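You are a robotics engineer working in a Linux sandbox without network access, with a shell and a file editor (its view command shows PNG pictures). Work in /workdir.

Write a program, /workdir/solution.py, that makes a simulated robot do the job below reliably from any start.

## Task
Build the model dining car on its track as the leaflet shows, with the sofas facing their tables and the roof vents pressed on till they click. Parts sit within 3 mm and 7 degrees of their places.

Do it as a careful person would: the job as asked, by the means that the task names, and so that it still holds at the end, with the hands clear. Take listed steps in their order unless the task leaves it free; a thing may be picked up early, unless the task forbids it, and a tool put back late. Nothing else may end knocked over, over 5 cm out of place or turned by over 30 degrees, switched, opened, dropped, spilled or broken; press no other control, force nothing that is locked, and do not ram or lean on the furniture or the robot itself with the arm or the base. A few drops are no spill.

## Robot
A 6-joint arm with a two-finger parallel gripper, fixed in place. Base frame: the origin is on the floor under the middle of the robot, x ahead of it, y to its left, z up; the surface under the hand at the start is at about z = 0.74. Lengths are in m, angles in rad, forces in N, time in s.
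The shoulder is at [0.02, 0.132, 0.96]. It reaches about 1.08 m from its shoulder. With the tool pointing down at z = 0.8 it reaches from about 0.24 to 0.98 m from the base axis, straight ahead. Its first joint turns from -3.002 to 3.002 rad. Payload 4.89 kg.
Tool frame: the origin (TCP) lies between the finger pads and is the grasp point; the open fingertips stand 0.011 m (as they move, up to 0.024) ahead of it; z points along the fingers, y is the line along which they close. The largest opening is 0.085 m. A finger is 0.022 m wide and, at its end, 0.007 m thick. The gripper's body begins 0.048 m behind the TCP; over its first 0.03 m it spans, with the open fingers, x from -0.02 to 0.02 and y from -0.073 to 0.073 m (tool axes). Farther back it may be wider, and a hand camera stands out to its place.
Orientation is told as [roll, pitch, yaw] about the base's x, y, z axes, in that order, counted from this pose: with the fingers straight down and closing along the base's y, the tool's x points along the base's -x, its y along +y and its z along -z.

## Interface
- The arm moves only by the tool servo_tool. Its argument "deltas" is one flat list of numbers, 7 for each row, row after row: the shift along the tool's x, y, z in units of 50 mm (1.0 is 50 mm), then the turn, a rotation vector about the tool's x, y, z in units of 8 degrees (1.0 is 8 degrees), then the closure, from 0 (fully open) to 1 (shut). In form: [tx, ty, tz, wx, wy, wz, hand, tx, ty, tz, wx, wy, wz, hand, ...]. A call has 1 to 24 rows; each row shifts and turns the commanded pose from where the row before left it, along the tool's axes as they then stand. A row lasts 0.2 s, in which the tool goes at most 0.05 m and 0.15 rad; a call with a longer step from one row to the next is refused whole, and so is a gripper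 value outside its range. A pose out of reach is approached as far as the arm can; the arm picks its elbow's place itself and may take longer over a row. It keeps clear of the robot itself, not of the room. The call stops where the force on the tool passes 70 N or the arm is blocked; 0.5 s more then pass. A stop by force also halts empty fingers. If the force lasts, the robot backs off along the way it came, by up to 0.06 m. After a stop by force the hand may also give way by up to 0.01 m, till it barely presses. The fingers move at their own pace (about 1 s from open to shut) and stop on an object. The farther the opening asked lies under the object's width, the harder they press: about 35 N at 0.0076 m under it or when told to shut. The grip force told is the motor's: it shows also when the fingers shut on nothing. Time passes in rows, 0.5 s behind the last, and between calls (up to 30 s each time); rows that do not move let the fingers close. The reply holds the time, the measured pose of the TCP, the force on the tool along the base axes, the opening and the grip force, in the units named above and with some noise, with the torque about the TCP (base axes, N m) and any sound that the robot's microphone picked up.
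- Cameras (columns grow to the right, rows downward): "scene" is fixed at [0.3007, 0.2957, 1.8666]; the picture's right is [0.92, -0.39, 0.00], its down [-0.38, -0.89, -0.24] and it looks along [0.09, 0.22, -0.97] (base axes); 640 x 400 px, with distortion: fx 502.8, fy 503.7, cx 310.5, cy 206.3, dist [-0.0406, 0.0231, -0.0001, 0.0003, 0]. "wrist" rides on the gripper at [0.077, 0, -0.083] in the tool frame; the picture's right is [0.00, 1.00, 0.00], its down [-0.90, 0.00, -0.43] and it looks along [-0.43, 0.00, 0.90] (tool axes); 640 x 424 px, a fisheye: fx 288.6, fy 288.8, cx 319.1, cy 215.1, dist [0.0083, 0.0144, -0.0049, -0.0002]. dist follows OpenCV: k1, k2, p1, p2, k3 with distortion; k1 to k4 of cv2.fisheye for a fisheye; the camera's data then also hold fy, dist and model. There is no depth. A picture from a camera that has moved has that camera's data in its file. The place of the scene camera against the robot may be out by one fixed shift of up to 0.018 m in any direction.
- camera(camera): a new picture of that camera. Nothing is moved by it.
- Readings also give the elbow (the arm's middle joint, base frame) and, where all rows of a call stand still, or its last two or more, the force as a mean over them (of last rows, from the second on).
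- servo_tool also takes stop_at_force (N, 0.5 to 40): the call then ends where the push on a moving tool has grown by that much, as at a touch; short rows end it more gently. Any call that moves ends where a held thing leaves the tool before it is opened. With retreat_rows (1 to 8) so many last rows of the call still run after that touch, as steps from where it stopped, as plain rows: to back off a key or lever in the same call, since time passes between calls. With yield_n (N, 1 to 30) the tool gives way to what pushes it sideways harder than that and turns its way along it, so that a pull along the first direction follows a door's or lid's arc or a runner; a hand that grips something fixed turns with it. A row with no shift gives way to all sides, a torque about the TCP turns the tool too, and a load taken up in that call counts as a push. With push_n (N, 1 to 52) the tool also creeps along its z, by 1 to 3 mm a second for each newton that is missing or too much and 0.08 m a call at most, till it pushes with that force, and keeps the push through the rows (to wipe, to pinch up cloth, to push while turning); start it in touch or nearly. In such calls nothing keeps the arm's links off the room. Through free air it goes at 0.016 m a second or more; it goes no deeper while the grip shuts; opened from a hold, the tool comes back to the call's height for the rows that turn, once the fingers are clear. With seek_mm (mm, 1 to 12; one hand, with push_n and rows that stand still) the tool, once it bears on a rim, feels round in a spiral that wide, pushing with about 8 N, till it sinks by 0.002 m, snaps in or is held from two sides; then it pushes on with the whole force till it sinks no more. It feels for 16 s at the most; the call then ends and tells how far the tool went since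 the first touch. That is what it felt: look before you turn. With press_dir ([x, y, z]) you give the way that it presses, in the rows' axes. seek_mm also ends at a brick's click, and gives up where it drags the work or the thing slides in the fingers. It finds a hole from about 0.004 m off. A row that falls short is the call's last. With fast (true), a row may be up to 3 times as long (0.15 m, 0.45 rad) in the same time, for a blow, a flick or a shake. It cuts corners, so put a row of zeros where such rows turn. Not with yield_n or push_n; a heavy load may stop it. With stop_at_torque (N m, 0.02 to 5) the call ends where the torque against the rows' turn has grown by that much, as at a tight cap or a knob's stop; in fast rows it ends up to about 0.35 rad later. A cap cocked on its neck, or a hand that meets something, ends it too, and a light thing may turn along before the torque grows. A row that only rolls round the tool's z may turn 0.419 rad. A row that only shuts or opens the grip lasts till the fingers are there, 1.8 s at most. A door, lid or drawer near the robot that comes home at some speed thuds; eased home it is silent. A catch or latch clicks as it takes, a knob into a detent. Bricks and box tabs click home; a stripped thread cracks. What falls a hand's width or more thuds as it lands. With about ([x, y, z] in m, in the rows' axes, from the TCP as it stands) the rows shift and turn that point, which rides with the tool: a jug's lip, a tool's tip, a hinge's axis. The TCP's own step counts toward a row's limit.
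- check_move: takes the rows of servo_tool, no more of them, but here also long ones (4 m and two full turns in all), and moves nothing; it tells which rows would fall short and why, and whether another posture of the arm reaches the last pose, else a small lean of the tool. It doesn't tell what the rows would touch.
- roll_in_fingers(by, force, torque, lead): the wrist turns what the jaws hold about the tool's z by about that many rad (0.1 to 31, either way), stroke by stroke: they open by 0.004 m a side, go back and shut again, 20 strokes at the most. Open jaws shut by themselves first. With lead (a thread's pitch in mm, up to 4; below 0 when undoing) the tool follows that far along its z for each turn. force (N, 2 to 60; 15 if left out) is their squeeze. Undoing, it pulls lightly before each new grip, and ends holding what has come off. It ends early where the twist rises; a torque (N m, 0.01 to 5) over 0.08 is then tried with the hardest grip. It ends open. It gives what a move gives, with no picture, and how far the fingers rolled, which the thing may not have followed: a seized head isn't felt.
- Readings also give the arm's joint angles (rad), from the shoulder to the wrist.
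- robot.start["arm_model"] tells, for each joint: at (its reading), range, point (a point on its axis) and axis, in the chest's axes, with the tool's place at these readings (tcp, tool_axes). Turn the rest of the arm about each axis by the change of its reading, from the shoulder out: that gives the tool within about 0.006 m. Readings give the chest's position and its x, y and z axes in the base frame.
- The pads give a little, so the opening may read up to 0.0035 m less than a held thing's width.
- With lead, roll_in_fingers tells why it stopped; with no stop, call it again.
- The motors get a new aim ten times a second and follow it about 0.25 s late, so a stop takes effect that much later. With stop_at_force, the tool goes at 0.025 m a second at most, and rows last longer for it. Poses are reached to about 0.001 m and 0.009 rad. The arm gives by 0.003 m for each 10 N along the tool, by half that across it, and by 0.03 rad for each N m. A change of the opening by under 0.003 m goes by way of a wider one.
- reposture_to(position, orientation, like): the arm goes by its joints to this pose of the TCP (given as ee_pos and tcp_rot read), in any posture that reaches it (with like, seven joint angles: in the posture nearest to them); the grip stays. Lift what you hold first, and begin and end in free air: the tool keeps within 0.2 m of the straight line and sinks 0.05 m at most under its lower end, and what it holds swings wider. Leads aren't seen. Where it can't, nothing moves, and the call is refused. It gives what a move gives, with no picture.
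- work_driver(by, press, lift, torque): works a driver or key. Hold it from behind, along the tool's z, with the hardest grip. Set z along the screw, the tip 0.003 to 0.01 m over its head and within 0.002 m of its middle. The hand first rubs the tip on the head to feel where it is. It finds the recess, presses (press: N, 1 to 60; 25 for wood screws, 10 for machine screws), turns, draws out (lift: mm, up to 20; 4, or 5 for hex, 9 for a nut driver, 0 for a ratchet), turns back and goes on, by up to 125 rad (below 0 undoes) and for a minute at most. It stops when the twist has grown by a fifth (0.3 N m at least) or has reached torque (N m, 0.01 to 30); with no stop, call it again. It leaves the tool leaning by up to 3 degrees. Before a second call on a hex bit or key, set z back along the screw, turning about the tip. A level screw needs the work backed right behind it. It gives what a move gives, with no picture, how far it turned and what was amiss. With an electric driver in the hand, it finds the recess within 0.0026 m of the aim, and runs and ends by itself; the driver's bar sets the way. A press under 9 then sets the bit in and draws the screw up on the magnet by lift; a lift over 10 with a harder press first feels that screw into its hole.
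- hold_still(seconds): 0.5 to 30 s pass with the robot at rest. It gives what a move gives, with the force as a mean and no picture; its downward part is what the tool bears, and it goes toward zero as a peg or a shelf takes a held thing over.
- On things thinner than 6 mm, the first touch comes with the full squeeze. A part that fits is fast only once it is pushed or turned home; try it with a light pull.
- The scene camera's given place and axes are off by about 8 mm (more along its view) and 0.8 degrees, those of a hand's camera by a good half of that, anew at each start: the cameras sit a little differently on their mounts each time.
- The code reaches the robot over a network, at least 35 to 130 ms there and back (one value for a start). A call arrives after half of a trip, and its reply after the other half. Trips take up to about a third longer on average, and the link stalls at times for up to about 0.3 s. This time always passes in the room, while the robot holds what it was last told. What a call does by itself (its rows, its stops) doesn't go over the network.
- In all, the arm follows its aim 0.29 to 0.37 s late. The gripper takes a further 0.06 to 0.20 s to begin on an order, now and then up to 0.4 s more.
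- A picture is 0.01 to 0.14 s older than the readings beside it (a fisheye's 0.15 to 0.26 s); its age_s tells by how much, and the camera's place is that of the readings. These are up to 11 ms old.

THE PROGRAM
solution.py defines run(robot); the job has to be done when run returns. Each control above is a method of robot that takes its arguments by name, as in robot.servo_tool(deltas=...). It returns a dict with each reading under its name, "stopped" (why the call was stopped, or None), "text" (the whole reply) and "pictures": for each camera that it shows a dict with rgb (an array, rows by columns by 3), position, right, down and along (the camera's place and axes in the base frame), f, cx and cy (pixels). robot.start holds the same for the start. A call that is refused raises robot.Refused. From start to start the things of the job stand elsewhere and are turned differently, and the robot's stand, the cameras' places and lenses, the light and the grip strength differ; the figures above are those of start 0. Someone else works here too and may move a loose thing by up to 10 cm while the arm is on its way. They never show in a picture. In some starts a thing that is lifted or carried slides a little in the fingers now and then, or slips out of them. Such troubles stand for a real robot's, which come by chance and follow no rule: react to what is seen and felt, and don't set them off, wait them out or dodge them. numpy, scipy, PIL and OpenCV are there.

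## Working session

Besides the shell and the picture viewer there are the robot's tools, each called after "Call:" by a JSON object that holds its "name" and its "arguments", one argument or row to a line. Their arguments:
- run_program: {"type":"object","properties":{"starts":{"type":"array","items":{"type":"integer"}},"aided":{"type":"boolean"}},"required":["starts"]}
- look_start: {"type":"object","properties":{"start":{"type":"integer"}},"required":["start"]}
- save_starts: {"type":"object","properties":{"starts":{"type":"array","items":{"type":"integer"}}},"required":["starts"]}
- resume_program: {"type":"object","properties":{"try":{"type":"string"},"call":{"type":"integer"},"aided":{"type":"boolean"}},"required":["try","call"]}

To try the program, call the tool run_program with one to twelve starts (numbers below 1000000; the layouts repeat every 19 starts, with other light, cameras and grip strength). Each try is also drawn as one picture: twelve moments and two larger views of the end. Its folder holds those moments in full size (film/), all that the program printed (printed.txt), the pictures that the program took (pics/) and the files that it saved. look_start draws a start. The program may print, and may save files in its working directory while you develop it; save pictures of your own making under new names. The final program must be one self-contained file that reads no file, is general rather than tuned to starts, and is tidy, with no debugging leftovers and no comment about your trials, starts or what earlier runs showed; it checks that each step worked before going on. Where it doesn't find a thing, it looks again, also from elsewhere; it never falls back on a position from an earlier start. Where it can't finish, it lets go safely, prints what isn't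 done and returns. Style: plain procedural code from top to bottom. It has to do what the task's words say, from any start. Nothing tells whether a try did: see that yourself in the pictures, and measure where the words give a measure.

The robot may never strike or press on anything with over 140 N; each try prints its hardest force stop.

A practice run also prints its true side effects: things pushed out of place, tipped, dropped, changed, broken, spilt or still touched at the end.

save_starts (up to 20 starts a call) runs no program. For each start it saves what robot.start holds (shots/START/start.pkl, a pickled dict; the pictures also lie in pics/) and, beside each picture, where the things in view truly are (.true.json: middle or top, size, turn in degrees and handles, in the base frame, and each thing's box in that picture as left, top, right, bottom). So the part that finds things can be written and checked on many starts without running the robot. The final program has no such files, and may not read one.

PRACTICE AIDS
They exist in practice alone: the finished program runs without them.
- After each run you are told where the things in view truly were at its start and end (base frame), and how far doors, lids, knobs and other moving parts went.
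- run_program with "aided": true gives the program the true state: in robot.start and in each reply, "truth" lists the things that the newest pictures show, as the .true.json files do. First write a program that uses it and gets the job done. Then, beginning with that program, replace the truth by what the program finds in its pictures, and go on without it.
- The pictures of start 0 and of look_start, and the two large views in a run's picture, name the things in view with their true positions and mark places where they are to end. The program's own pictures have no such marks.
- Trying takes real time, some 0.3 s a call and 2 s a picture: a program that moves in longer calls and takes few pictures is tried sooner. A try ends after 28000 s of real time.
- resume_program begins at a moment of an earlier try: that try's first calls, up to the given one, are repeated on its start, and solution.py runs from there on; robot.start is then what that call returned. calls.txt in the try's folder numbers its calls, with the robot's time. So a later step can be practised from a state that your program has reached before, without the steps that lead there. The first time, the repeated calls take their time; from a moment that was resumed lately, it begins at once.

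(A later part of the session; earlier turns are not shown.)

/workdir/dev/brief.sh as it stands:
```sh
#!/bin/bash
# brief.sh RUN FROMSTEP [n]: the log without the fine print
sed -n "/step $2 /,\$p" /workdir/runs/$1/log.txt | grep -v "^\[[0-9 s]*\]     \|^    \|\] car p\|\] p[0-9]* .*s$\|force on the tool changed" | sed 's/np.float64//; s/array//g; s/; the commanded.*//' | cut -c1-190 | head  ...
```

```bash
cd /workdir/dev; for s in 19 20 29 32 33 35 36 21 37 22 28 24; do echo "$s $(grep -h 'test drops' ../runs/024_start$s/log.txt)"; done; sed -n '/step 0 /,$p' ../runs/024_start32/log.txt | cut -c1-200 | head -20
```

```text
19 [0 0s] test drops at steps [13, 0]
20 [0 0s] test drops at steps [13, 0]
29 [0 0s] test drops at steps [13, 0]
32 [0 0s] test drops at steps [13, 0]
33 [0 0s] test drops at steps [13, 0]
35 [0 0s] test drops at steps [13, 0]
36 [0 0s] test drops at steps [13, 0]
21 [0 0s] test drops at steps [13, 0]
37 [0 0s] test drops at steps [13, 0]
22 [0 0s] test drops at steps [13, 0]
28 [0 0s] test drops at steps [13, 0]
24 [0 0s] test drops at steps [13, 0]
[22 58s] ===== step 0 bogie (112, 0, 21, 0) real 99
[25 68s] p012 [ 784.  240.  869. -163.] 3.1s
[25 68s] found bogie [784.26 241.1  740.31  92.18] tilt 0 TRUE d [ 0.7 -0.1 -2.6] yaw 92.0 tilt 0
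[25 68s] grip of 24 0.1s ('fit', [-268.0, -0.0], 46, 57, array([ 0.  ,  0.  , 30.55]), 'cost 1.5', 'stretch 654')
[33 84s] pick p013 gap 45.7 F [-0.14 -0.04  1.59] [-0.19  0.    1.13  0.    0.    0.  ] TRUE d [ 0.5 -0.3 -2.6] yaw 92.0 tilt 0
[34 85s] TEST DROP bogie [756.92 267.16 794.81 -81.68] track [346.86   9.42  54.5 ]
[36 88s] MISHAP bogie it slipped out of the fingers (next t02) tool [756.89 266.95 825.7  -81.8 ] line ['insert', 'travel', 'partial', 'set_opening', 'g', 'g', 'follow', 'note_reading', 'note_reading'
[46 112s] p017 [771. 249. 912. -52.] 3.4s
[46 112s] p017 [771. 249. 912. -52.] 1.6s
[46 112s] p017 [771. 249. 912. -52.] 3.0s
[46 112s] LOCATE p014-017 53s [756.96 267.18 794.01 -81.8 ] -> (array([757.23, 267.65, 740.31,  98.1 ]), 'tilt 0', np.float64(1.909060761634697), 'TRUE d [ 0.8 -0.7 -2.6] yaw 98.0 tilt 0')
[46 112s] found bogie [757.23 267.65 740.31  98.1 ] tilt 0 TRUE d [ 0.8 -0.7 -2.6] yaw 98.0 tilt 0
[46 112s] grip of 24 0.2s ('fit', [-262.0, 0.0], 46, 57, array([ 0.  ,  0.  , 30.55]), 'cost 1.5', 'stretch 637')
[54 138s] pick p018 gap 45.7 F [-0.03  0.15  0.01] [-0.42  0.    0.04  0.    2.    0.  ] TRUE d [ 1.  -0.1 -2.6] yaw 98.0 tilt 0
[56 142s] in hand p019 [-0.16  0.1   0.02  0.01  0.22 -0.06] gap 45.7  TRUE d [ 1.01 -0.06  2.17] tilt 0
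[56 142s] car p019
[57 144s] hover [ 0.2  -0.33 12.18 -2.99 -4.22  0.11] TRUE d [ 0.9 -0.3 -2.8] yaw 135.0 tilt 0
[58 146s]      [ 0.2  -0.33 12.18 -2.99 -4.22  0.11] F [-0.07  0.01 -0.35] M [-0.02  0.01 -0.01] 
[59 150s]      [-0.43 -0.37  0.08 -1.99 -4.22  0.11] F [-0.85 -0.28 -0.8 ] M [ 0.03  0.   -0.01] stop
[59 150s] lower -> 0.08
```

```bash
cd /workdir/dev; ./brief.sh 024_start35 4 30 | grep -v "  at " | cut -c1-200; echo; ./brief.sh 024_start19 4 60 | grep -v "  at " | sed '/step 6/q' | cut -c1-200
```

```text
[145 322s] ===== step 4 table (72, 0, 53, 0) real 422
[149 329s] found table [379.3   74.5  740.24  53.42] tilt 0 TRUE d [ 0.7  0.5 -0.9] yaw -127.0 tilt 0
[149 329s] grip of 24 0.1s None
[149 329s] grip of 2780 1.3s ('SHIFT', [-37.0, -15.0], 24, np.int64(35), ([ 0.  , -2.04, 31.94]), 'cost 3.6', 'stretch 261')
[157 346s] pick p035 gap 24.2 F [-0.1  -0.05  0.4 ] [-0.22  0.   -0.25  0.   -0.5   0.  ] TRUE d [0.5 0.6 0.1] yaw -127.0 tilt 0
[161 356s] set down [384.79  79.4  740.43  59.95] tilt 0 track [  20.04 -179.95    0.19]
[181 410s] LOCATE p036-042 63s [384.79  79.4  740.43  59.95] -> (([384.99,  79.81, 740.26,  59.8 ]), 'tilt 0', (2.0136159850014814), 'TRUE d [ 0.   0.2 -0.9] yaw -120.0 tilt 0')
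[181 410s] found table [384.99  79.81 740.26  59.8 ] tilt 0 TRUE d [ 0.   0.2 -0.9] yaw -120.0 tilt 0
[181 410s] grip of 24 0.0s None
[181 410s] grip of 2780 0.5s ('SHIFT', [-30.0, -15.0], 24, np.int64(35), ([ 0.  , -2.04, 31.94]), 'cost 3.6', 'stretch 272')
[190 432s] pick p043 gap 24.0 F [0.06 0.25 0.01] [ 0.57  0.    0.05  0.   -0.5   0.  ] TRUE d [0.1 1.2 0.1] yaw -120.0 tilt 0
[194 443s] set down [385.    79.91 740.46  60.21] tilt 0 track [  19.53 -179.74    0.22]
[213 494s] LOCATE p044-050 50s [385.    79.91 740.46  60.21] -> (([385.06,  80.02, 740.26,  60.37]), 'tilt 0', (1.9643008418977492), 'TRUE d [-0.1  1.  -0.9] yaw -120.0 tilt 0')
[213 494s] found table [385.06  80.02 740.26  60.37] tilt 0 TRUE d [-0.1  1.  -0.9] yaw -120.0 tilt 0
[213 494s] grip of 24 0.0s None
[213 494s] grip of 2780 0.3s ('SHIFT', [-30.0, -15.0], 24, np.int64(35), ([ 0.  , -2.04, 31.94]), 'cost 3.6', 'stretch 273')
[221 515s] pick p051 gap 23.9 F [-0.04 -0.11  0.15] [0.81 0.   0.01 0.   0.5  0.  ] TRUE d [-0.   1.   0.1] yaw -119.0 tilt 0
[225 525s] set down [384.8   79.55 739.96  60.25] tilt 0 track [  19.89 -179.95   -0.28]
[245 574s] LOCATE p052-058 46s [384.8   79.55 739.96  60.25] -> (([384.95,  79.48, 740.26,  60.13]), 'tilt 0', (1.9910255294462824), 'TRUE d [ 0.1  0.5 -0.9] yaw -120.0 tilt 0')
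[245 574s] found table [384.95  79.48 740.26  60.13] tilt 0 TRUE d [ 0.1  0.5 -0.9] yaw -120.0 tilt 0
[245 574s] grip of 24 0.0s None
[245 574s] grip of 2780 0.4s ('SHIFT', [-30.0, -15.0], 24, np.int64(35), ([ 0.  , -2.04, 31.94]), 'cost 3.6', 'stretch 272')
[256 599s] pick p059 gap 24.0 F [0.27 0.12 0.26] [-0.35  0.   -0.2   0.    2.5   0.  ] TRUE d [0.  0.3 0.1] yaw -119.0 tilt 0
[260 609s] set down [384.69  79.44 740.25  60.01] tilt 0 track [  20.   -180.06    0.02]
[280 658s] LOCATE p060-066 55s [384.69  79.44 740.25  60.01] -> (([384.52,  79.55, 740.26,  60.36]), 'tilt 0', (1.9795789417097067), 'TRUE d [ 0.5  0.5 -0.9] yaw -120.0 tilt 0')
[280 658s] found table [384.52  79.55 740.26  60.36] tilt 0 TRUE d [ 0.5  0.5 -0.9] yaw -120.0 tilt 0
[280 658s] grip of 24 0.0s None
[280 658s] grip of 2780 0.9s ('SHIFT', [-30.0, -15.0], 24, np.int64(35), ([ 0.  , -2.04, 31.94]), 'cost 3.6', 'stretch 272')
[288 680s] pick p067 gap 23.8 F [-0.2  -0.1   0.03] [ 0.46  0.   -0.29  0.    0.5   0.  ] TRUE d [0.4 0.5 0.1] yaw -120.0 tilt 0
[292 691s] set down [383.85  79.26 740.36  60.12] tilt 0 track [  20.18 -180.89    0.12]

[122 284s] ===== step 4 table (72, 0, 53, 0) real 409
[126 292s] found table [250.21 534.35 739.84 142.59] tilt 0 TRUE d [ 0.8 -0.4 -0.5] yaw 142.0 tilt 0
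[126 292s] grip of 24 0.2s ('fit', [-217.0, -0.0], 36, 43, ([ 0.  ,  0.  , 36.92]), 'cost 6.2', 'stretch 455')
[132 305s] pick p035 gap 36.0 F [-0.08 -0.04  0.12] [-0.28  0.    0.04 -0.   -4.    0.  ] TRUE d [ 0.9 -1.   0.5] yaw 143.0 tilt 0
[136 317s] in hand p036 [ 0.19 -0.06  0.01 -0.03  0.28  0.12] gap 36.0  TRUE d [-0.45 -0.61 -0.09] tilt 0
[137 320s] hover [-0.23  0.32  9.29 -2.03 -3.28 -0.75] TRUE d [ 0.3 -0.3  0.2] yaw -45.0 tilt 0
[140 326s] lower -> -0.01
[143 330s] CHECK p037 table True vs seat [-0.35 -0.28 -9.84] TRUE d [ 1.   0.3 -0.5] yaw -45.0 tilt 0
[143 330s] ===== step 5 table (-72, 0, 53, 0) real 456
[147 339s] found table [844.68 662.06 739.84 142.27] tilt 0 TRUE d [-424.7 -140.1   52.5] yaw -45.0 tilt 0
[147 339s] grip of 24 0.1s None
[147 339s] grip of 2780 11.7s None
[147 339s] way out [ -0. -80.   0.]
[147 339s] MISHAP table there is no way to get at it (next t08) tool [ 824.17  565.1   871.9  -101.68] line ['g', 'drag_clear']
[156 368s] LOCATE p039-041 28s [844.68 662.06 739.84 142.27] -> None
[158 373s] p042 [ 379.  846.  854. -114.] 2.3s +table(534,928,139|1.23)
[158 373s] found table [377.91 846.94 739.84  21.93] tilt 0 TRUE d [ 0.1  0.1 -0.5] yaw -158.0 tilt 0
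[158 373s] grip of 24 0.1s ('fit', [22.0, -0.0], 36, 47, ([ 0.  ,  0.  , 29.92]), 'cost 0.7', 'stretch 796')
[162 381s] MISHAP table it could not be taken (next t09) tool [ 377.57  847.2   792.6  -158.23] line ['g', 'g', 'pick_up']
[175 413s] LOCATE p044-047 35s [377.91 846.94 739.84  21.93] -> (([449.23, 882.81, 739.86,   5.87]), 'tilt 0', (1.9915258102976232), 'TRUE d [ 0.8  0.2 -0.5] yaw -174.0 tilt 0')
[175 413s] found table [449.23 882.81 739.86   5.87] tilt 0 TRUE d [ 0.8  0.2 -0.5] yaw -174.0 tilt 0
[175 413s] grip of 24 0.0s None
[175 413s] grip of 2780 0.5s ('SHIFT', [6.0, 30.0], 36, np.int64(47), ([-11.94,   0.  ,  27.32]), 'cost 5.9', 'stretch 801')
[182 438s] pick p048 gap 36.1 F [-0.12  0.03  0.39] [-0.48  0.   -0.05  0.    2.    0.  ] TRUE d [ 0.4 -0.1 -0.5] yaw -174.0 tilt 0
[187 453s] set down [215.3  696.67 739.84  15.01] tilt 0 track [-339.88  -19.54   -0.  ]
[197 477s] LOCATE p049-052 30s [215.3  696.67 739.84  15.01] -> (([216.14, 696.47, 739.86,  15.1 ]), 'tilt 0', (2.0455596271693435), 'TRUE d [ 0.9 -0.5 -0.5] yaw -165.0 tilt 0')
[197 477s] found table [216.14 696.47 739.86  15.1 ] tilt 0 TRUE d [ 0.9 -0.5 -0.5] yaw -165.0 tilt 0
[197 477s] grip of 24 0.0s ('fit', [15.0, -0.0], 36, 47, ([ 0.  ,  0.  , 29.92]), 'cost 0.9', 'stretch 603')
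[204 501s] pick p053 gap 35.7 F [-0.01  0.09  0.09] [0.05 0.   1.02 0.   0.   0.  ] TRUE d [ 0.9 -0.8  0.5] yaw -165.0 tilt 0
[207 509s] in hand p054 [-0.4  -0.04 -0.01 -0.08 -0.42  0.41] gap 35.7  TRUE d [1.13 0.14 0.39] tilt 0
[208 512s] hover [-0.31 -0.06  9.63  1.08 -0.42 -2.73] TRUE d [ 0.4 -1.1 -0.1] yaw -45.0 tilt 0
[210 517s] lower -> -0.07
[213 521s] CHECK p055 table True vs seat [ 0.04  0.37 -0.12] TRUE d [ 0.6 -0.2 -0.5] yaw -45.0 tilt 0
[213 521s] ===== step 6 sofa (46, 0, 53, 0) real 657
```

```bash
cd /workdir/dev; ./brief.sh 024_start20 10 120 | grep -v "  at " | cut -c1-165 | head -90
```

```text
[267 620s] ===== step 10 end (137.5, 0, 53, 3.141592653589793) real 768
[270 626s] found end [ 583.1  -197.56  740.42  119.74] tilt 0 TRUE d [-0.1 -0.7 -0.4] yaw -60.0 tilt 0
[270 626s] grip of 12 0.0s ('fit', [-240.0, -0.0], 58, 69, ([ 0.  ,  0.  , 49.24]), 'cost 2.7', 'stretch 449')
[279 645s] pick p064 gap 57.9 F [0.09 0.1  0.01] [-0.03  0.    0.14  0.   -5.    0.  ] TRUE d [-0.3 -0.9 -0.4] yaw -60.0 tilt 0
[283 658s] in hand p065 [ 0.08  0.27  0.03  0.42 -1.55 -1.47] gap 57.9  TRUE d [-0.53 -0.74  0.17] tilt 0
[284 661s] hover [-0.52  0.3  77.97  3.59 -2.55  1.73] TRUE d [-0.4 -0.6 -0.3] yaw 90.0 tilt 0
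[292 684s] lower -> -0.13
[295 688s] CHECK p066 end True vs seat [ 0.06  0.38 -6.53] TRUE d [-0.5 -0.2 -0.4] yaw 89.0 tilt 0
[295 688s] ===== step 11 end (-137.5, 0, 53, 0) real 849
[299 696s] found end [ 612.95 -405.51  740.42  111.25] tilt 0 TRUE d [-0.7 -0.6 -0.4] yaw -69.0 tilt 0
[299 696s] grip of 12 0.0s ('fit', [-249.0, -0.0], 58, 69, ([ 0.  ,  0.  , 49.24]), 'cost 2.8', 'stretch 577')
[306 713s] pick p068 gap 58.1 F [0.13 0.09 0.13] [-0.63  0.    0.33  0.    0.    0.  ] TRUE d [ 0.4 -0.6 -0.4] yaw -69.0 tilt 0
[307 715s] STOPPED stopped in row 8: the held thing left the tool
[307 715s] MISHAP end it slipped out of the fingers (next t15) tool [ 614.07 -356.19  848.2   -71.6 ] line ['insert', 'insert', 'travel', 'g', 'g', 'follow', 'note_r
[318 742s] LOCATE p069-072 41s [ 613.87 -355.59  798.62  108.4 ] -> (([ 595.83, -412.41,  790.34,  103.2 ]), 'tilt 180', (1.8691534320439092), 'TRUE d [-0.3 -0.6 -0.
[318 742s] found end [ 595.83 -412.41  790.34  103.2 ] tilt 180 TRUE d [-0.3 -0.6 -0.4] yaw -77.0 tilt 0
[318 742s] grip of 440 0.1s ('SHIFT', [-167.0, 30.0], 29, np.int64(40), ([-2.  ,  2.63, 12.  ]), 'cost 5.3', 'stretch 658')
[326 777s] pick p073 gap 28.8 F [-0.06  0.09  0.27] [ 0.05  0.    0.5  -0.    0.   -0.  ] TRUE d [-0.3 -0.5 -0.4] yaw -77.0 tilt 0
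[327 783s] STOPPED stopped in row 19: the held thing left the tool
[327 783s] MISHAP end it slipped out of the fingers (next t16) tool [ 602.27 -397.99  847.2    23.3 ] line ['g', 'set_down', 'travel', 'g', 'g', 'follow', 'note_read
[337 810s] LOCATE p074-077 46s [ 591.43 -400.46  851.85  113.25] -> (([ 640.9 , -383.95,  740.44,  -73.87]), 'tilt 0', (1.7408704781856335), 'TRUE d [ 0.7 -4.  -0.4]
[337 810s] found end [ 640.9  -383.95  740.44  -73.87] tilt 0 TRUE d [ 0.7 -4.  -0.4] yaw -74.0 tilt 0
[337 810s] grip of 12 0.0s ('fit', [-74.0, 0.0], 58, 69, ([ 0.  ,  0.  , 49.24]), 'cost 0.5', 'stretch 588')
[344 838s] pick p078 gap 57.9 F [ 0.12  0.   -0.01] [-0.31  0.   -0.09  0.    2.    0.  ] TRUE d [ 0.4 -4.1 -0.4] yaw -74.0 tilt 0
[347 848s] in hand p079 [-0.14 -0.03  0.03 -0.13 -1.14 -0.23] gap 57.9  TRUE d [-3.26 -0.25 -0.06] tilt 0
[349 852s] hover [-0.11 -0.22 77.09 -4.87  0.86 -0.94] TRUE d [-0.2  2.7 -0.5] yaw 89.0 tilt 0
[357 876s] lower -> 0.19
[360 879s] CHECK p080 end True vs seat [ 0.46  0.54 -4.22] TRUE d [-0.4  3.2 -0.4] yaw 90.0 tilt 0
[360 879s] ===== step 12 wall (0, 23.55, 53, 0) real 1093
[369 900s] found wall [726.92 423.47 746.42  84.58] tilt 0 TRUE d [ 0.1 -0.5 -0.2] yaw -95.0 tilt 0
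[369 900s] grip of 20 0.1s ('fit', [85.0, -0.0], 4, 15, ([ 0.  ,  0.  , 55.19]), 'cost 1.1', 'stretch 684')
[375 912s] pick p084 gap 3.4 F [ 0.    0.11 -0.03] [ 0.08  0.   -0.61  0.   -4.    0.  ] TRUE d [ 0.4 -0.5 -0.2] yaw -95.0 tilt 0
[378 923s] in hand p085 [-0.    0.19  0.   -0.03 -0.3  -0.75] gap 4.1  TRUE d [-0.5  -0.66  4.  ] tilt 0
[381 929s] level wall [-0.01 -0.    3.9   0.   -0.   -0.  ]
[382 930s] hover [-0.34  0.08 51.9  -0.04 -0.69 -1.  ] TRUE d [-0.6 -0.6 -0.1] yaw 90.0 tilt 0
[384 934s] lower -> 48.90
[386 936s] in hand p086 [-0.    0.05  0.   -0.02 -0.27 -0.04] gap 4.1  TRUE d [-0.69 -0.85  0.49] tilt 1
[389 943s] level wall [ 0.  0. -0. -0.  0.  0.]
[390 945s] hover [ 0.67  0.52 52.7   4.95 -4.41  6.08] TRUE d [-1.2 -0.5 -0.9] yaw 90.0 tilt 0
[392 948s] lower -> 49.60
[394 950s] in hand p087 [-0.   -0.02  0.    0.   -0.29  0.06] gap 4.1  TRUE d [-0.48 -0.45  0.15] tilt 0
[397 958s] level wall [-0.    0.    0.19 -0.   -0.   -0.  ]
[398 959s] hover [-0.14  0.15 51.9  -5.05  0.87 -3.04] TRUE d [-0.4 -0.7 -0.1] yaw 90.0 tilt 0
[400 964s] lower -> 48.70
[402 966s] in hand p088 [-0.    0.02  0.   -0.   -0.14 -0.31] gap 4.1  TRUE d [-0.55 -0.48  0.03] tilt 0
[405 973s] level wall [ 0.  -0.  -0.1  0.  -0.  -0. ]
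[406 974s] hover [ 0.23  0.04 51.8   1.94 -2.01 -2.7 ] TRUE d [-0.7 -0.4 -0. ] yaw 90.0 tilt 0
[408 979s] lower -> 47.90
[410 981s] in hand p089 [-0.    0.02  0.   -0.   -0.09 -0.16] gap 4.1  TRUE d [-1.27 -0.57  0.08] tilt 0
[413 988s] level wall [ 0.  0. -0.  0.  0.  0.]
[415 991s] hover [-0.49 -0.08 51.6   1.93  5.09  6.45] TRUE d [-1.1 -0.6  0.2] yaw 90.0 tilt 1
[417 995s] lower -> 47.90
[419 997s] in hand p090 [-0.   -0.03  0.    0.01 -0.27  0.38] gap 4.1  TRUE d [-0.56  0.03  0.62] tilt 1
[422 1004s] level wall [-0.  -0.   0.1 -0.   0.  -0. ]
[423 1006s] hover [-0.03 -0.1  51.8   0.97  7.36 -4.94] TRUE d [-0.5 -1.1 -0. ] yaw 90.0 tilt 1
[425 1010s] lower -> 49.80
[427 1012s] in hand p091 [-0.    0.02  0.   -0.01 -0.3   0.07] gap 4.1  TRUE d [-0.23  0.07  0.27] tilt 0
[430 1018s] level wall [ 0.   -0.   -0.31  0.    0.    0.  ]
[433 1023s] hover [-0.04 -0.06 51.5  -3.06  0.67 -5.03] TRUE d [-0.6 -1.5 -0.7] yaw 90.0 tilt 0
[435 1028s] lower -> 49.40
[437 1029s] in hand p092 [-0.   -0.04  0.    0.   -0.32 -0.02] gap 4.1  TRUE d [-0.27 -0.37  0.13] tilt 0
[440 1036s] level wall [-0.  -0.   0.2 -0.  -0.   0. ]
[441 1038s] hover [-0.23  0.64 51.9   4.93 -3.03 -4.96] TRUE d [-0.1 -1.2 -0.1] yaw 90.0 tilt 0
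[443 1042s] lower -> 49.00
[444 1044s] MISHAP wall it would not go in (next t18) tool [590.77 100.91 915.5   89.59] line ['insert', 'insert']
[449 1058s] set down [727.73 423.42 746.32  84.82] tilt 0 track [-322.72  112.55    5.9 ]
[474 1135s] LOCATE p095-101 102s [727.73 423.42 746.32  84.82] -> None
[476 1152s] found wall [776.58 418.78 746.42  84.6 ] tilt 0 TRUE d [ 0.4 -0.8 -0.2] yaw -95.0 tilt 0
[476 1152s] grip of 20 0.0s ('fit', [85.0, -0.0], 4, 15, ([ 0.  ,  0.  , 55.19]), 'cost 1.1', 'stretch 724')
[482 1164s] pick p103 gap 3.5 F [0.07 0.15 0.3 ] [ 0.68  0.    0.78 -0.    5.    0.  ] TRUE d [-0.8 -0.7 -0.2] yaw -95.0 tilt 1
[483 1166s] STOPPED stopped in row 7: the held thing left the tool
[483 1166s] MISHAP wall it slipped out of the fingers (next t19) tool [ 761.17  392.31  855.7  -110.5 ] line ['insert', 'insert', 'travel', 'g', 'g', 'follow', 'note
[515 1271s] LOCATE p106-115 190s [ 761.    391.54  799.72 -110.5 ] -> (([775.13, 420.04, 740.42, -95.62]), 'tilt 0', (1.168938721296054), 'TRUE d [ 1.9 -2.   5.8] ya
[515 1271s] found wall [775.13 420.04 740.42 -95.62] tilt 0 TRUE d [ 1.9 -2.   5.8] yaw -95.0 tilt 0
[515 1271s] grip of 20 0.1s ('fit', [84.0, -0.0], 4, 15, ([ 0.  ,  0.  , 55.19]), 'cost 1.1', 'stretch 723')
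[521 1298s] pick p116 gap 3.5 F [0.39 0.08 0.09] [-0.46  0.   -0.72  0.   -4.    0.  ] TRUE d [-0.6 -1.6  5.8] yaw -96.0 tilt 1
[524 1308s] in hand p117 [-0.    0.18  0.   -0.04 -0.35 -0.53] gap 3.5  TRUE d [ 1.2  -0.43 -0.3 ] tilt 0
[527 1315s] level wall [ 0.   0.  -0.6 -0.   0.   0. ]
[528 1317s] hover [ 0.34 -0.28 52.1  -2.04  0.34  2.52] TRUE d [-0.7  0.8 -0.3] yaw 90.0 tilt 0
[530 1321s] lower -> 49.40
[532 1322s] in hand p118 [-0.    0.05  0.   -0.01 -0.32 -0.22] gap 3.5  TRUE d [ 1.34 -0.64  0.82] tilt 0
[535 1330s] level wall [-0.  -0.   0.1 -0.  -0.   0. ]
[538 1334s] hover [ 0.17  0.   52.2   3.95 -0.34  0.77] TRUE d [-0.6  0.9 -0.4] yaw 90.0 tilt 0
[540 1339s] lower -> 48.10
[542 1340s] in hand p119 [-0.   -0.04  0.   -0.01 -0.47  0.37] gap 3.5  TRUE d [ 1.14 -0.33  0.21] tilt 0
[545 1348s] level wall [ 0.   -0.   -0.11  0.   -0.   -0.  ]
[546 1349s] hover [-0.52 -0.64 51.6  -3.06  3.13  0.37] TRUE d [-0.   0.7 -0.8] yaw 90.0 tilt 1
[548 1354s] lower -> 49.10
[550 1355s] in hand p120 [-0.    0.    0.   -0.01 -0.47 -0.03] gap 3.5  TRUE d [1.12 0.02 0.43] tilt 1
[553 1362s] level wall [ 0.   0.  -0.1  0.   0.   0. ]
```

```bash
cd /workdir/dev; sed -n '/step 13/,$p' ../runs/024_start36/log.txt | grep -v "  at \|\] p[0-9]* " | sed 's/np.float64//; s/array//g; s/; the commanded.*//' | cut -c1-170 | head -42; echo; sed -n '/step 13/,$p' ../runs/024_start28/log.txt | grep -v "  at \|\] p[0-9]* " | sed 's/np.float64//; s/array//g; s/; the commanded.*//' | cut -c1-170 | head -42
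```

```text
[350 753s] ===== step 13 wall (0, -23.55, 53, 0) real 975
[354 763s] car p074 floor [-0.05 -0.24 -0.54] end [ 0.52 -0.26 -9.44]
[357 771s] car p075 floor [0.33 0.18 0.64] end [-0.18 -0.14 17.52]
[359 777s] found wall [741.62 515.11 746.53  81.8 ] tilt 0 TRUE d [ 0.4  0.9 -0.3] yaw -98.0 tilt 0
[359 777s] grip of 20 0.1s ('fit', [82.0, 0.0], 4, 15, ([ 0.  ,  0.  , 55.19]), 'cost 0.9', 'stretch 748')
[365 788s] pick p077 gap 3.2 F [-0.11 -0.15  0.2 ] [ 0.16  0.    0.58 -0.   -4.99  0.  ] TRUE d [ 0.4  1.  -0.3] yaw -98.0 tilt 0
[367 795s] TEST DROP wall [705.68 272.21 881.03 147.91] track [-122.85   41.21  140.5 ]
[369 797s] MISHAP wall it slipped out of the fingers (next t16) tool [705.91 272.27 935.7  147.91] line ['insert', 'travel', 'partial', 'set_opening', 'g', 'g', 'follow',
[372 804s] car p078 floor [-0.22 -0.25 -1.09] end [0.24 0.07 2.38]
[375 812s] car p079 floor [0.05 0.02 1.73] end [-0.16 -0.31  1.27]
[384 836s] LOCATE p080-083 50s [705.68 272.41 879.93 147.91] -> (([734.4 , 275.73, 759.66, -22.68]), 'tilt 88', (1.3940432404885192), 'TRUE d [ 1.   1.4 -0.5] yaw 157.0 t
[384 836s] found wall [734.4  275.73 759.66 -22.68] tilt 88 TRUE d [ 1.   1.4 -0.5] yaw 157.0 tilt 91
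[384 836s] grip of 10 0.0s None
[384 836s] grip of 10 0.1s ('SHIFT', [-23.0, -2.0], 49.6, 60.6, ([ 0.  , 19.64, 24.8 ]), 'cost 2.1', 'stretch 639')
[391 868s] pick p084 gap 50.0 F [0.15 0.2  0.15] [-0.16  0.    0.68  0.    2.21  0.  ] TRUE d [ 0.2  1.1 -0.5] yaw 157.0 tilt 91
[395 882s] STOPPED stopped in row 18: the force on the tool changed by as much as was asked
[397 885s] set down [695.23 450.77 762.13 -98.47] tilt 90 track [-301.41   30.8    21.6 ]
[401 890s] car p085
[404 898s] car p086
[414 923s] LOCATE p087-090 41s [695.23 450.77 762.13 -98.47] -> (([695.05, 450.31, 762.  , -98.28]), 'tilt 90', (1.4778607478092034), 'TRUE d [ 0.5  1.1 -0. ] yaw -98.0 t
[414 923s] found wall [695.05 450.31 762.   -98.28] tilt 90 TRUE d [ 0.5  1.1 -0. ] yaw -98.0 tilt 90
[414 923s] grip of 10 0.0s ('SCOOP', [82.0, -0.0], 4, 27, ([ 0.  ,  0.  , 60.79]), 'cost 2.2', 'stretch 546')
[425 956s] pick p091 gap 4.1 F [ 0.    0.09 -0.69] [ 0.91  0.    1.02 -0.    0.13  0.  ] TRUE d [ 6.3  0.7 18. ] yaw -99.0 tilt 45
[429 969s] in hand p092 [ 0.    0.01  0.   -0.   -0.01 -0.39] gap 4.1  TRUE d [-0.47  0.23  2.72] tilt 0
[429 969s] car p092 floor [-0.02  0.58  2.62]
[430 971s]      [-0.28  5.49 59.86 -0.01  4.88  3.61] F [-0.07  0.22 -0.18] M [-0.01 -0.01  0.  ] 
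[431 976s]      [-0.17  6.09 43.16 -0.01  4.88  3.61] F [-0.46 -0.5  -0.37] M [-0.02 -0.01 -0.01] 
[431 976s] MISHAP wall it did not come to bear on the ends (next t18) tool [681.91 148.67 898.5   90.91] line ['insert', 'insert', 'g', 'level_wall']
[434 986s] STOPPED stopped in row 15: the force on the tool changed by as much as was asked
[436 990s] set down [742.95 514.67 748.89  81.7 ] tilt 0 track [-365.3    78.55    8.36]
[440 999s] car p093
[443 1007s] car p094
[469 1097s] LOCATE p095-104 142s [742.95 514.67 748.89  81.7 ] -> (([741.86, 513.44, 745.63,  81.75]), 'tilt 5', (1.3224510940272929), 'TRUE d [0.2 0.2 0.7] yaw 82.0 tilt
[469 1097s] found wall [741.86 513.44 745.63  81.75] tilt 5 TRUE d [0.2 0.2 0.7] yaw 82.0 tilt 5
[469 1097s] grip of 20 0.1s ('fit', [82.0, -0.0], 4, 15, ([ 0.  ,  0.  , 55.19]), 'cost 0.9', 'stretch 730')
[476 1122s] pick p105 gap 3.5 F [-0.22  0.12 -0.13] [ 0.27  0.    0.33  0.   -1.08  0.  ] TRUE d [0.7 0.2 0.7] yaw 82.0 tilt 4
[480 1133s] in hand p106 [-0.    0.11  0.   -0.02 -0.47  0.57] gap 3.5  TRUE d [ 0.44 -0.02 -0.62] tilt 0
[480 1133s] car p106 floor [-0.03  0.64 -0.76]
[481 1135s]      [-0.4   6.51 60.24  3.99  1.54 -6.34] F [ 0.13  0.16 -0.2 ] M [ 0.01  0.01 -0.02] 
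[482 1140s]      [-0.7   6.21 43.04  3.99  1.54 -6.34] F [-0.29  0.1  -0.21] M [-0.   -0.04  0.02] 
[482 1140s] MISHAP wall it did not come to bear on the ends (next t19) tool [681.91 148.57 892.1   90.39] line ['insert', 'insert', 'g', 'level_wall']
[485 1150s] STOPPED stopped in row 15: the force on the tool changed by as much as was asked

[412 857s] ===== step 13 wall (0, -23.55, 53, 0) real 1075
[416 867s] car p082 floor [-0.17 -0.11 -0.44] end [  0.46  -0.23 -23.02]
[419 875s] car p083 floor [ 0.32 -0.12  1.85] end [ 0.37 -0.11  2.8 ]
[422 882s] found wall [298.29 764.19 746.42 137.17] tilt 0 TRUE d [ 0.7 -0.2 -0.2] yaw -43.0 tilt 0
[422 882s] grip of 20 0.1s ('fit', [-223.0, -0.0], 4, 15, ([ 0.  ,  0.  , 55.19]), 'cost 1.3', 'stretch 694')
[429 895s] pick p085 gap 3.6 F [-0.19 -0.02 -0.02] [ 0.12  0.    0.08 -0.   -5.    0.  ] TRUE d [ 0.7 -0.2 -0.2] yaw -43.0 tilt 0
[431 902s] TEST DROP wall [ 398.68  557.29  879.72 -164.19] track [-111.84   60.64  139.3 ]
[433 905s] MISHAP wall it slipped out of the fingers (next t18) tool [ 399.48  557.69  935.1  -164.3 ] line ['insert', 'travel', 'partial', 'set_opening', 'g', 'g', 'foll
[436 913s] car p086 floor [ 0.08  0.22 -1.06] end [ 0.06 -0.19 -4.01]
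[440 922s] car p087 floor [ 0.02 -0.45  1.27] end [-0.11 -0.19 -1.83]
[450 946s] LOCATE p088-091 49s [ 399.48  557.69  879.82 -164.3 ] -> (([385.52, 543.53, 761.72, -12.24]), 'tilt 92', (1.3743323792202438), 'TRUE d [ 0.3  0.2 -0.7] yaw 168
[450 946s] found wall [385.52 543.53 761.72 -12.24] tilt 92 TRUE d [ 0.3  0.2 -0.7] yaw 168.0 tilt 93
[450 946s] grip of 10 0.0s None
[450 946s] grip of 10 0.4s ('SHIFT', [-12.0, -2.0], 49.6, 60.6, ([-56.  ,  19.64,  24.8 ]), 'cost 15.0', 'stretch 581')
[462 981s] pick p092 gap 49.8 F [0.01 0.17 0.36] [ 0.3   0.   -0.91  0.   -3.58  0.  ] TRUE d [-0.3 -0.4 -0.7] yaw 168.0 tilt 93
[465 995s] STOPPED stopped in row 16: the force on the tool changed by as much as was asked
[467 999s] set down [324.99 689.17 762.93 -43.18] tilt 90 track [-257.23  101.67   22.51]
[471 1005s] car p093
[474 1012s] car p094
[484 1037s] LOCATE p095-098 56s [324.99 689.17 762.93 -43.18] -> (([325.28, 689.08, 761.9 , 137.03]), 'tilt 90', (1.5265344836570587), 'TRUE d [-0.4 -0.9  0.1] yaw -43.0 
[484 1037s] found wall [325.28 689.08 761.9  137.03] tilt 90 TRUE d [-0.4 -0.9  0.1] yaw -43.0 tilt 90
[484 1037s] grip of 10 0.2s ('SCOOP', [-43.0, 0.0], 4, 27, ([ 0.  ,  0.  , 60.79]), 'cost 5.0', 'stretch 458')
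[493 1070s] pick p099 gap 4.2 F [-0.06  0.08 -0.28] [ 0.8   0.   -0.52  0.    3.25  0.  ] TRUE d [ 5.3  4.2 16.1] yaw -43.0 tilt 45
[498 1084s] in hand p100 [-0.01  0.36  0.   -0.29 -0.01  0.29] gap 4.2  TRUE d [-0.18  0.27  1.37] tilt 0
[498 1084s] car p100
[499 1086s]      [ 0.25  5.74 59.8   0.3   1.24 -0.33] F [-0.2   0.13 -0.14] M [0.03 0.01 0.  ] 
[500 1090s]      [ 0.11  6.17 43.2   0.3   1.24 -0.33] F [-0.17  0.18 -0.07] M [-0.03 -0.01  0.  ] 
[500 1090s] MISHAP wall it did not come to bear on the ends (next t20) tool [446.18 449.19 896.9  -45.01] line ['insert', 'insert', 'g', 'level_wall']
[503 1100s] STOPPED stopped in row 14: the force on the tool changed by as much as was asked
[505 1104s] set down [265.31 727.83 747.42 137.26] tilt 0 track [-326.76   86.75    6.99]
[508 1108s] car p101
[511 1116s] car p102
[523 1143s] LOCATE p103-106 70s [265.31 727.83 747.42 137.26] -> (([264.91, 728.55, 745.84, 137.15]), 'tilt 0', (1.330351369129235), 'TRUE d [ 0.2 -0.5  0.4] yaw 137.0 ti
[523 1143s] found wall [264.91 728.55 745.84 137.15] tilt 0 TRUE d [ 0.2 -0.5  0.4] yaw 137.0 tilt 0
[523 1143s] grip of 20 0.1s ('fit', [-223.0, -0.0], 4, 15, ([ 0.  ,  0.  , 55.19]), 'cost 1.3', 'stretch 649')
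[530 1168s] pick p107 gap 3.8 F [ 0.16 -0.15  0.23] [-0.4   0.   -0.23  0.   -3.48  0.  ] TRUE d [ 0.4 -0.3  0.4] yaw 137.0 tilt 0
[531 1170s] STOPPED stopped in row 8: the held thing left the tool
[531 1170s] MISHAP wall it slipped out of the fingers (next t21) tool [281.88 703.99 853.4  -59.28] line ['insert', 'insert', 'travel', 'g', 'g', 'follow', 'note_reading'
[535 1177s] car p108
[539 1186s] car p109
[566 1282s] LOCATE p110-119 199s [281.96 704.6  798.44 -59.28] -> None
[597 1418s] LOCATE p120-132 200s [364.01 364.65 740.42 -45.05] -> None
```

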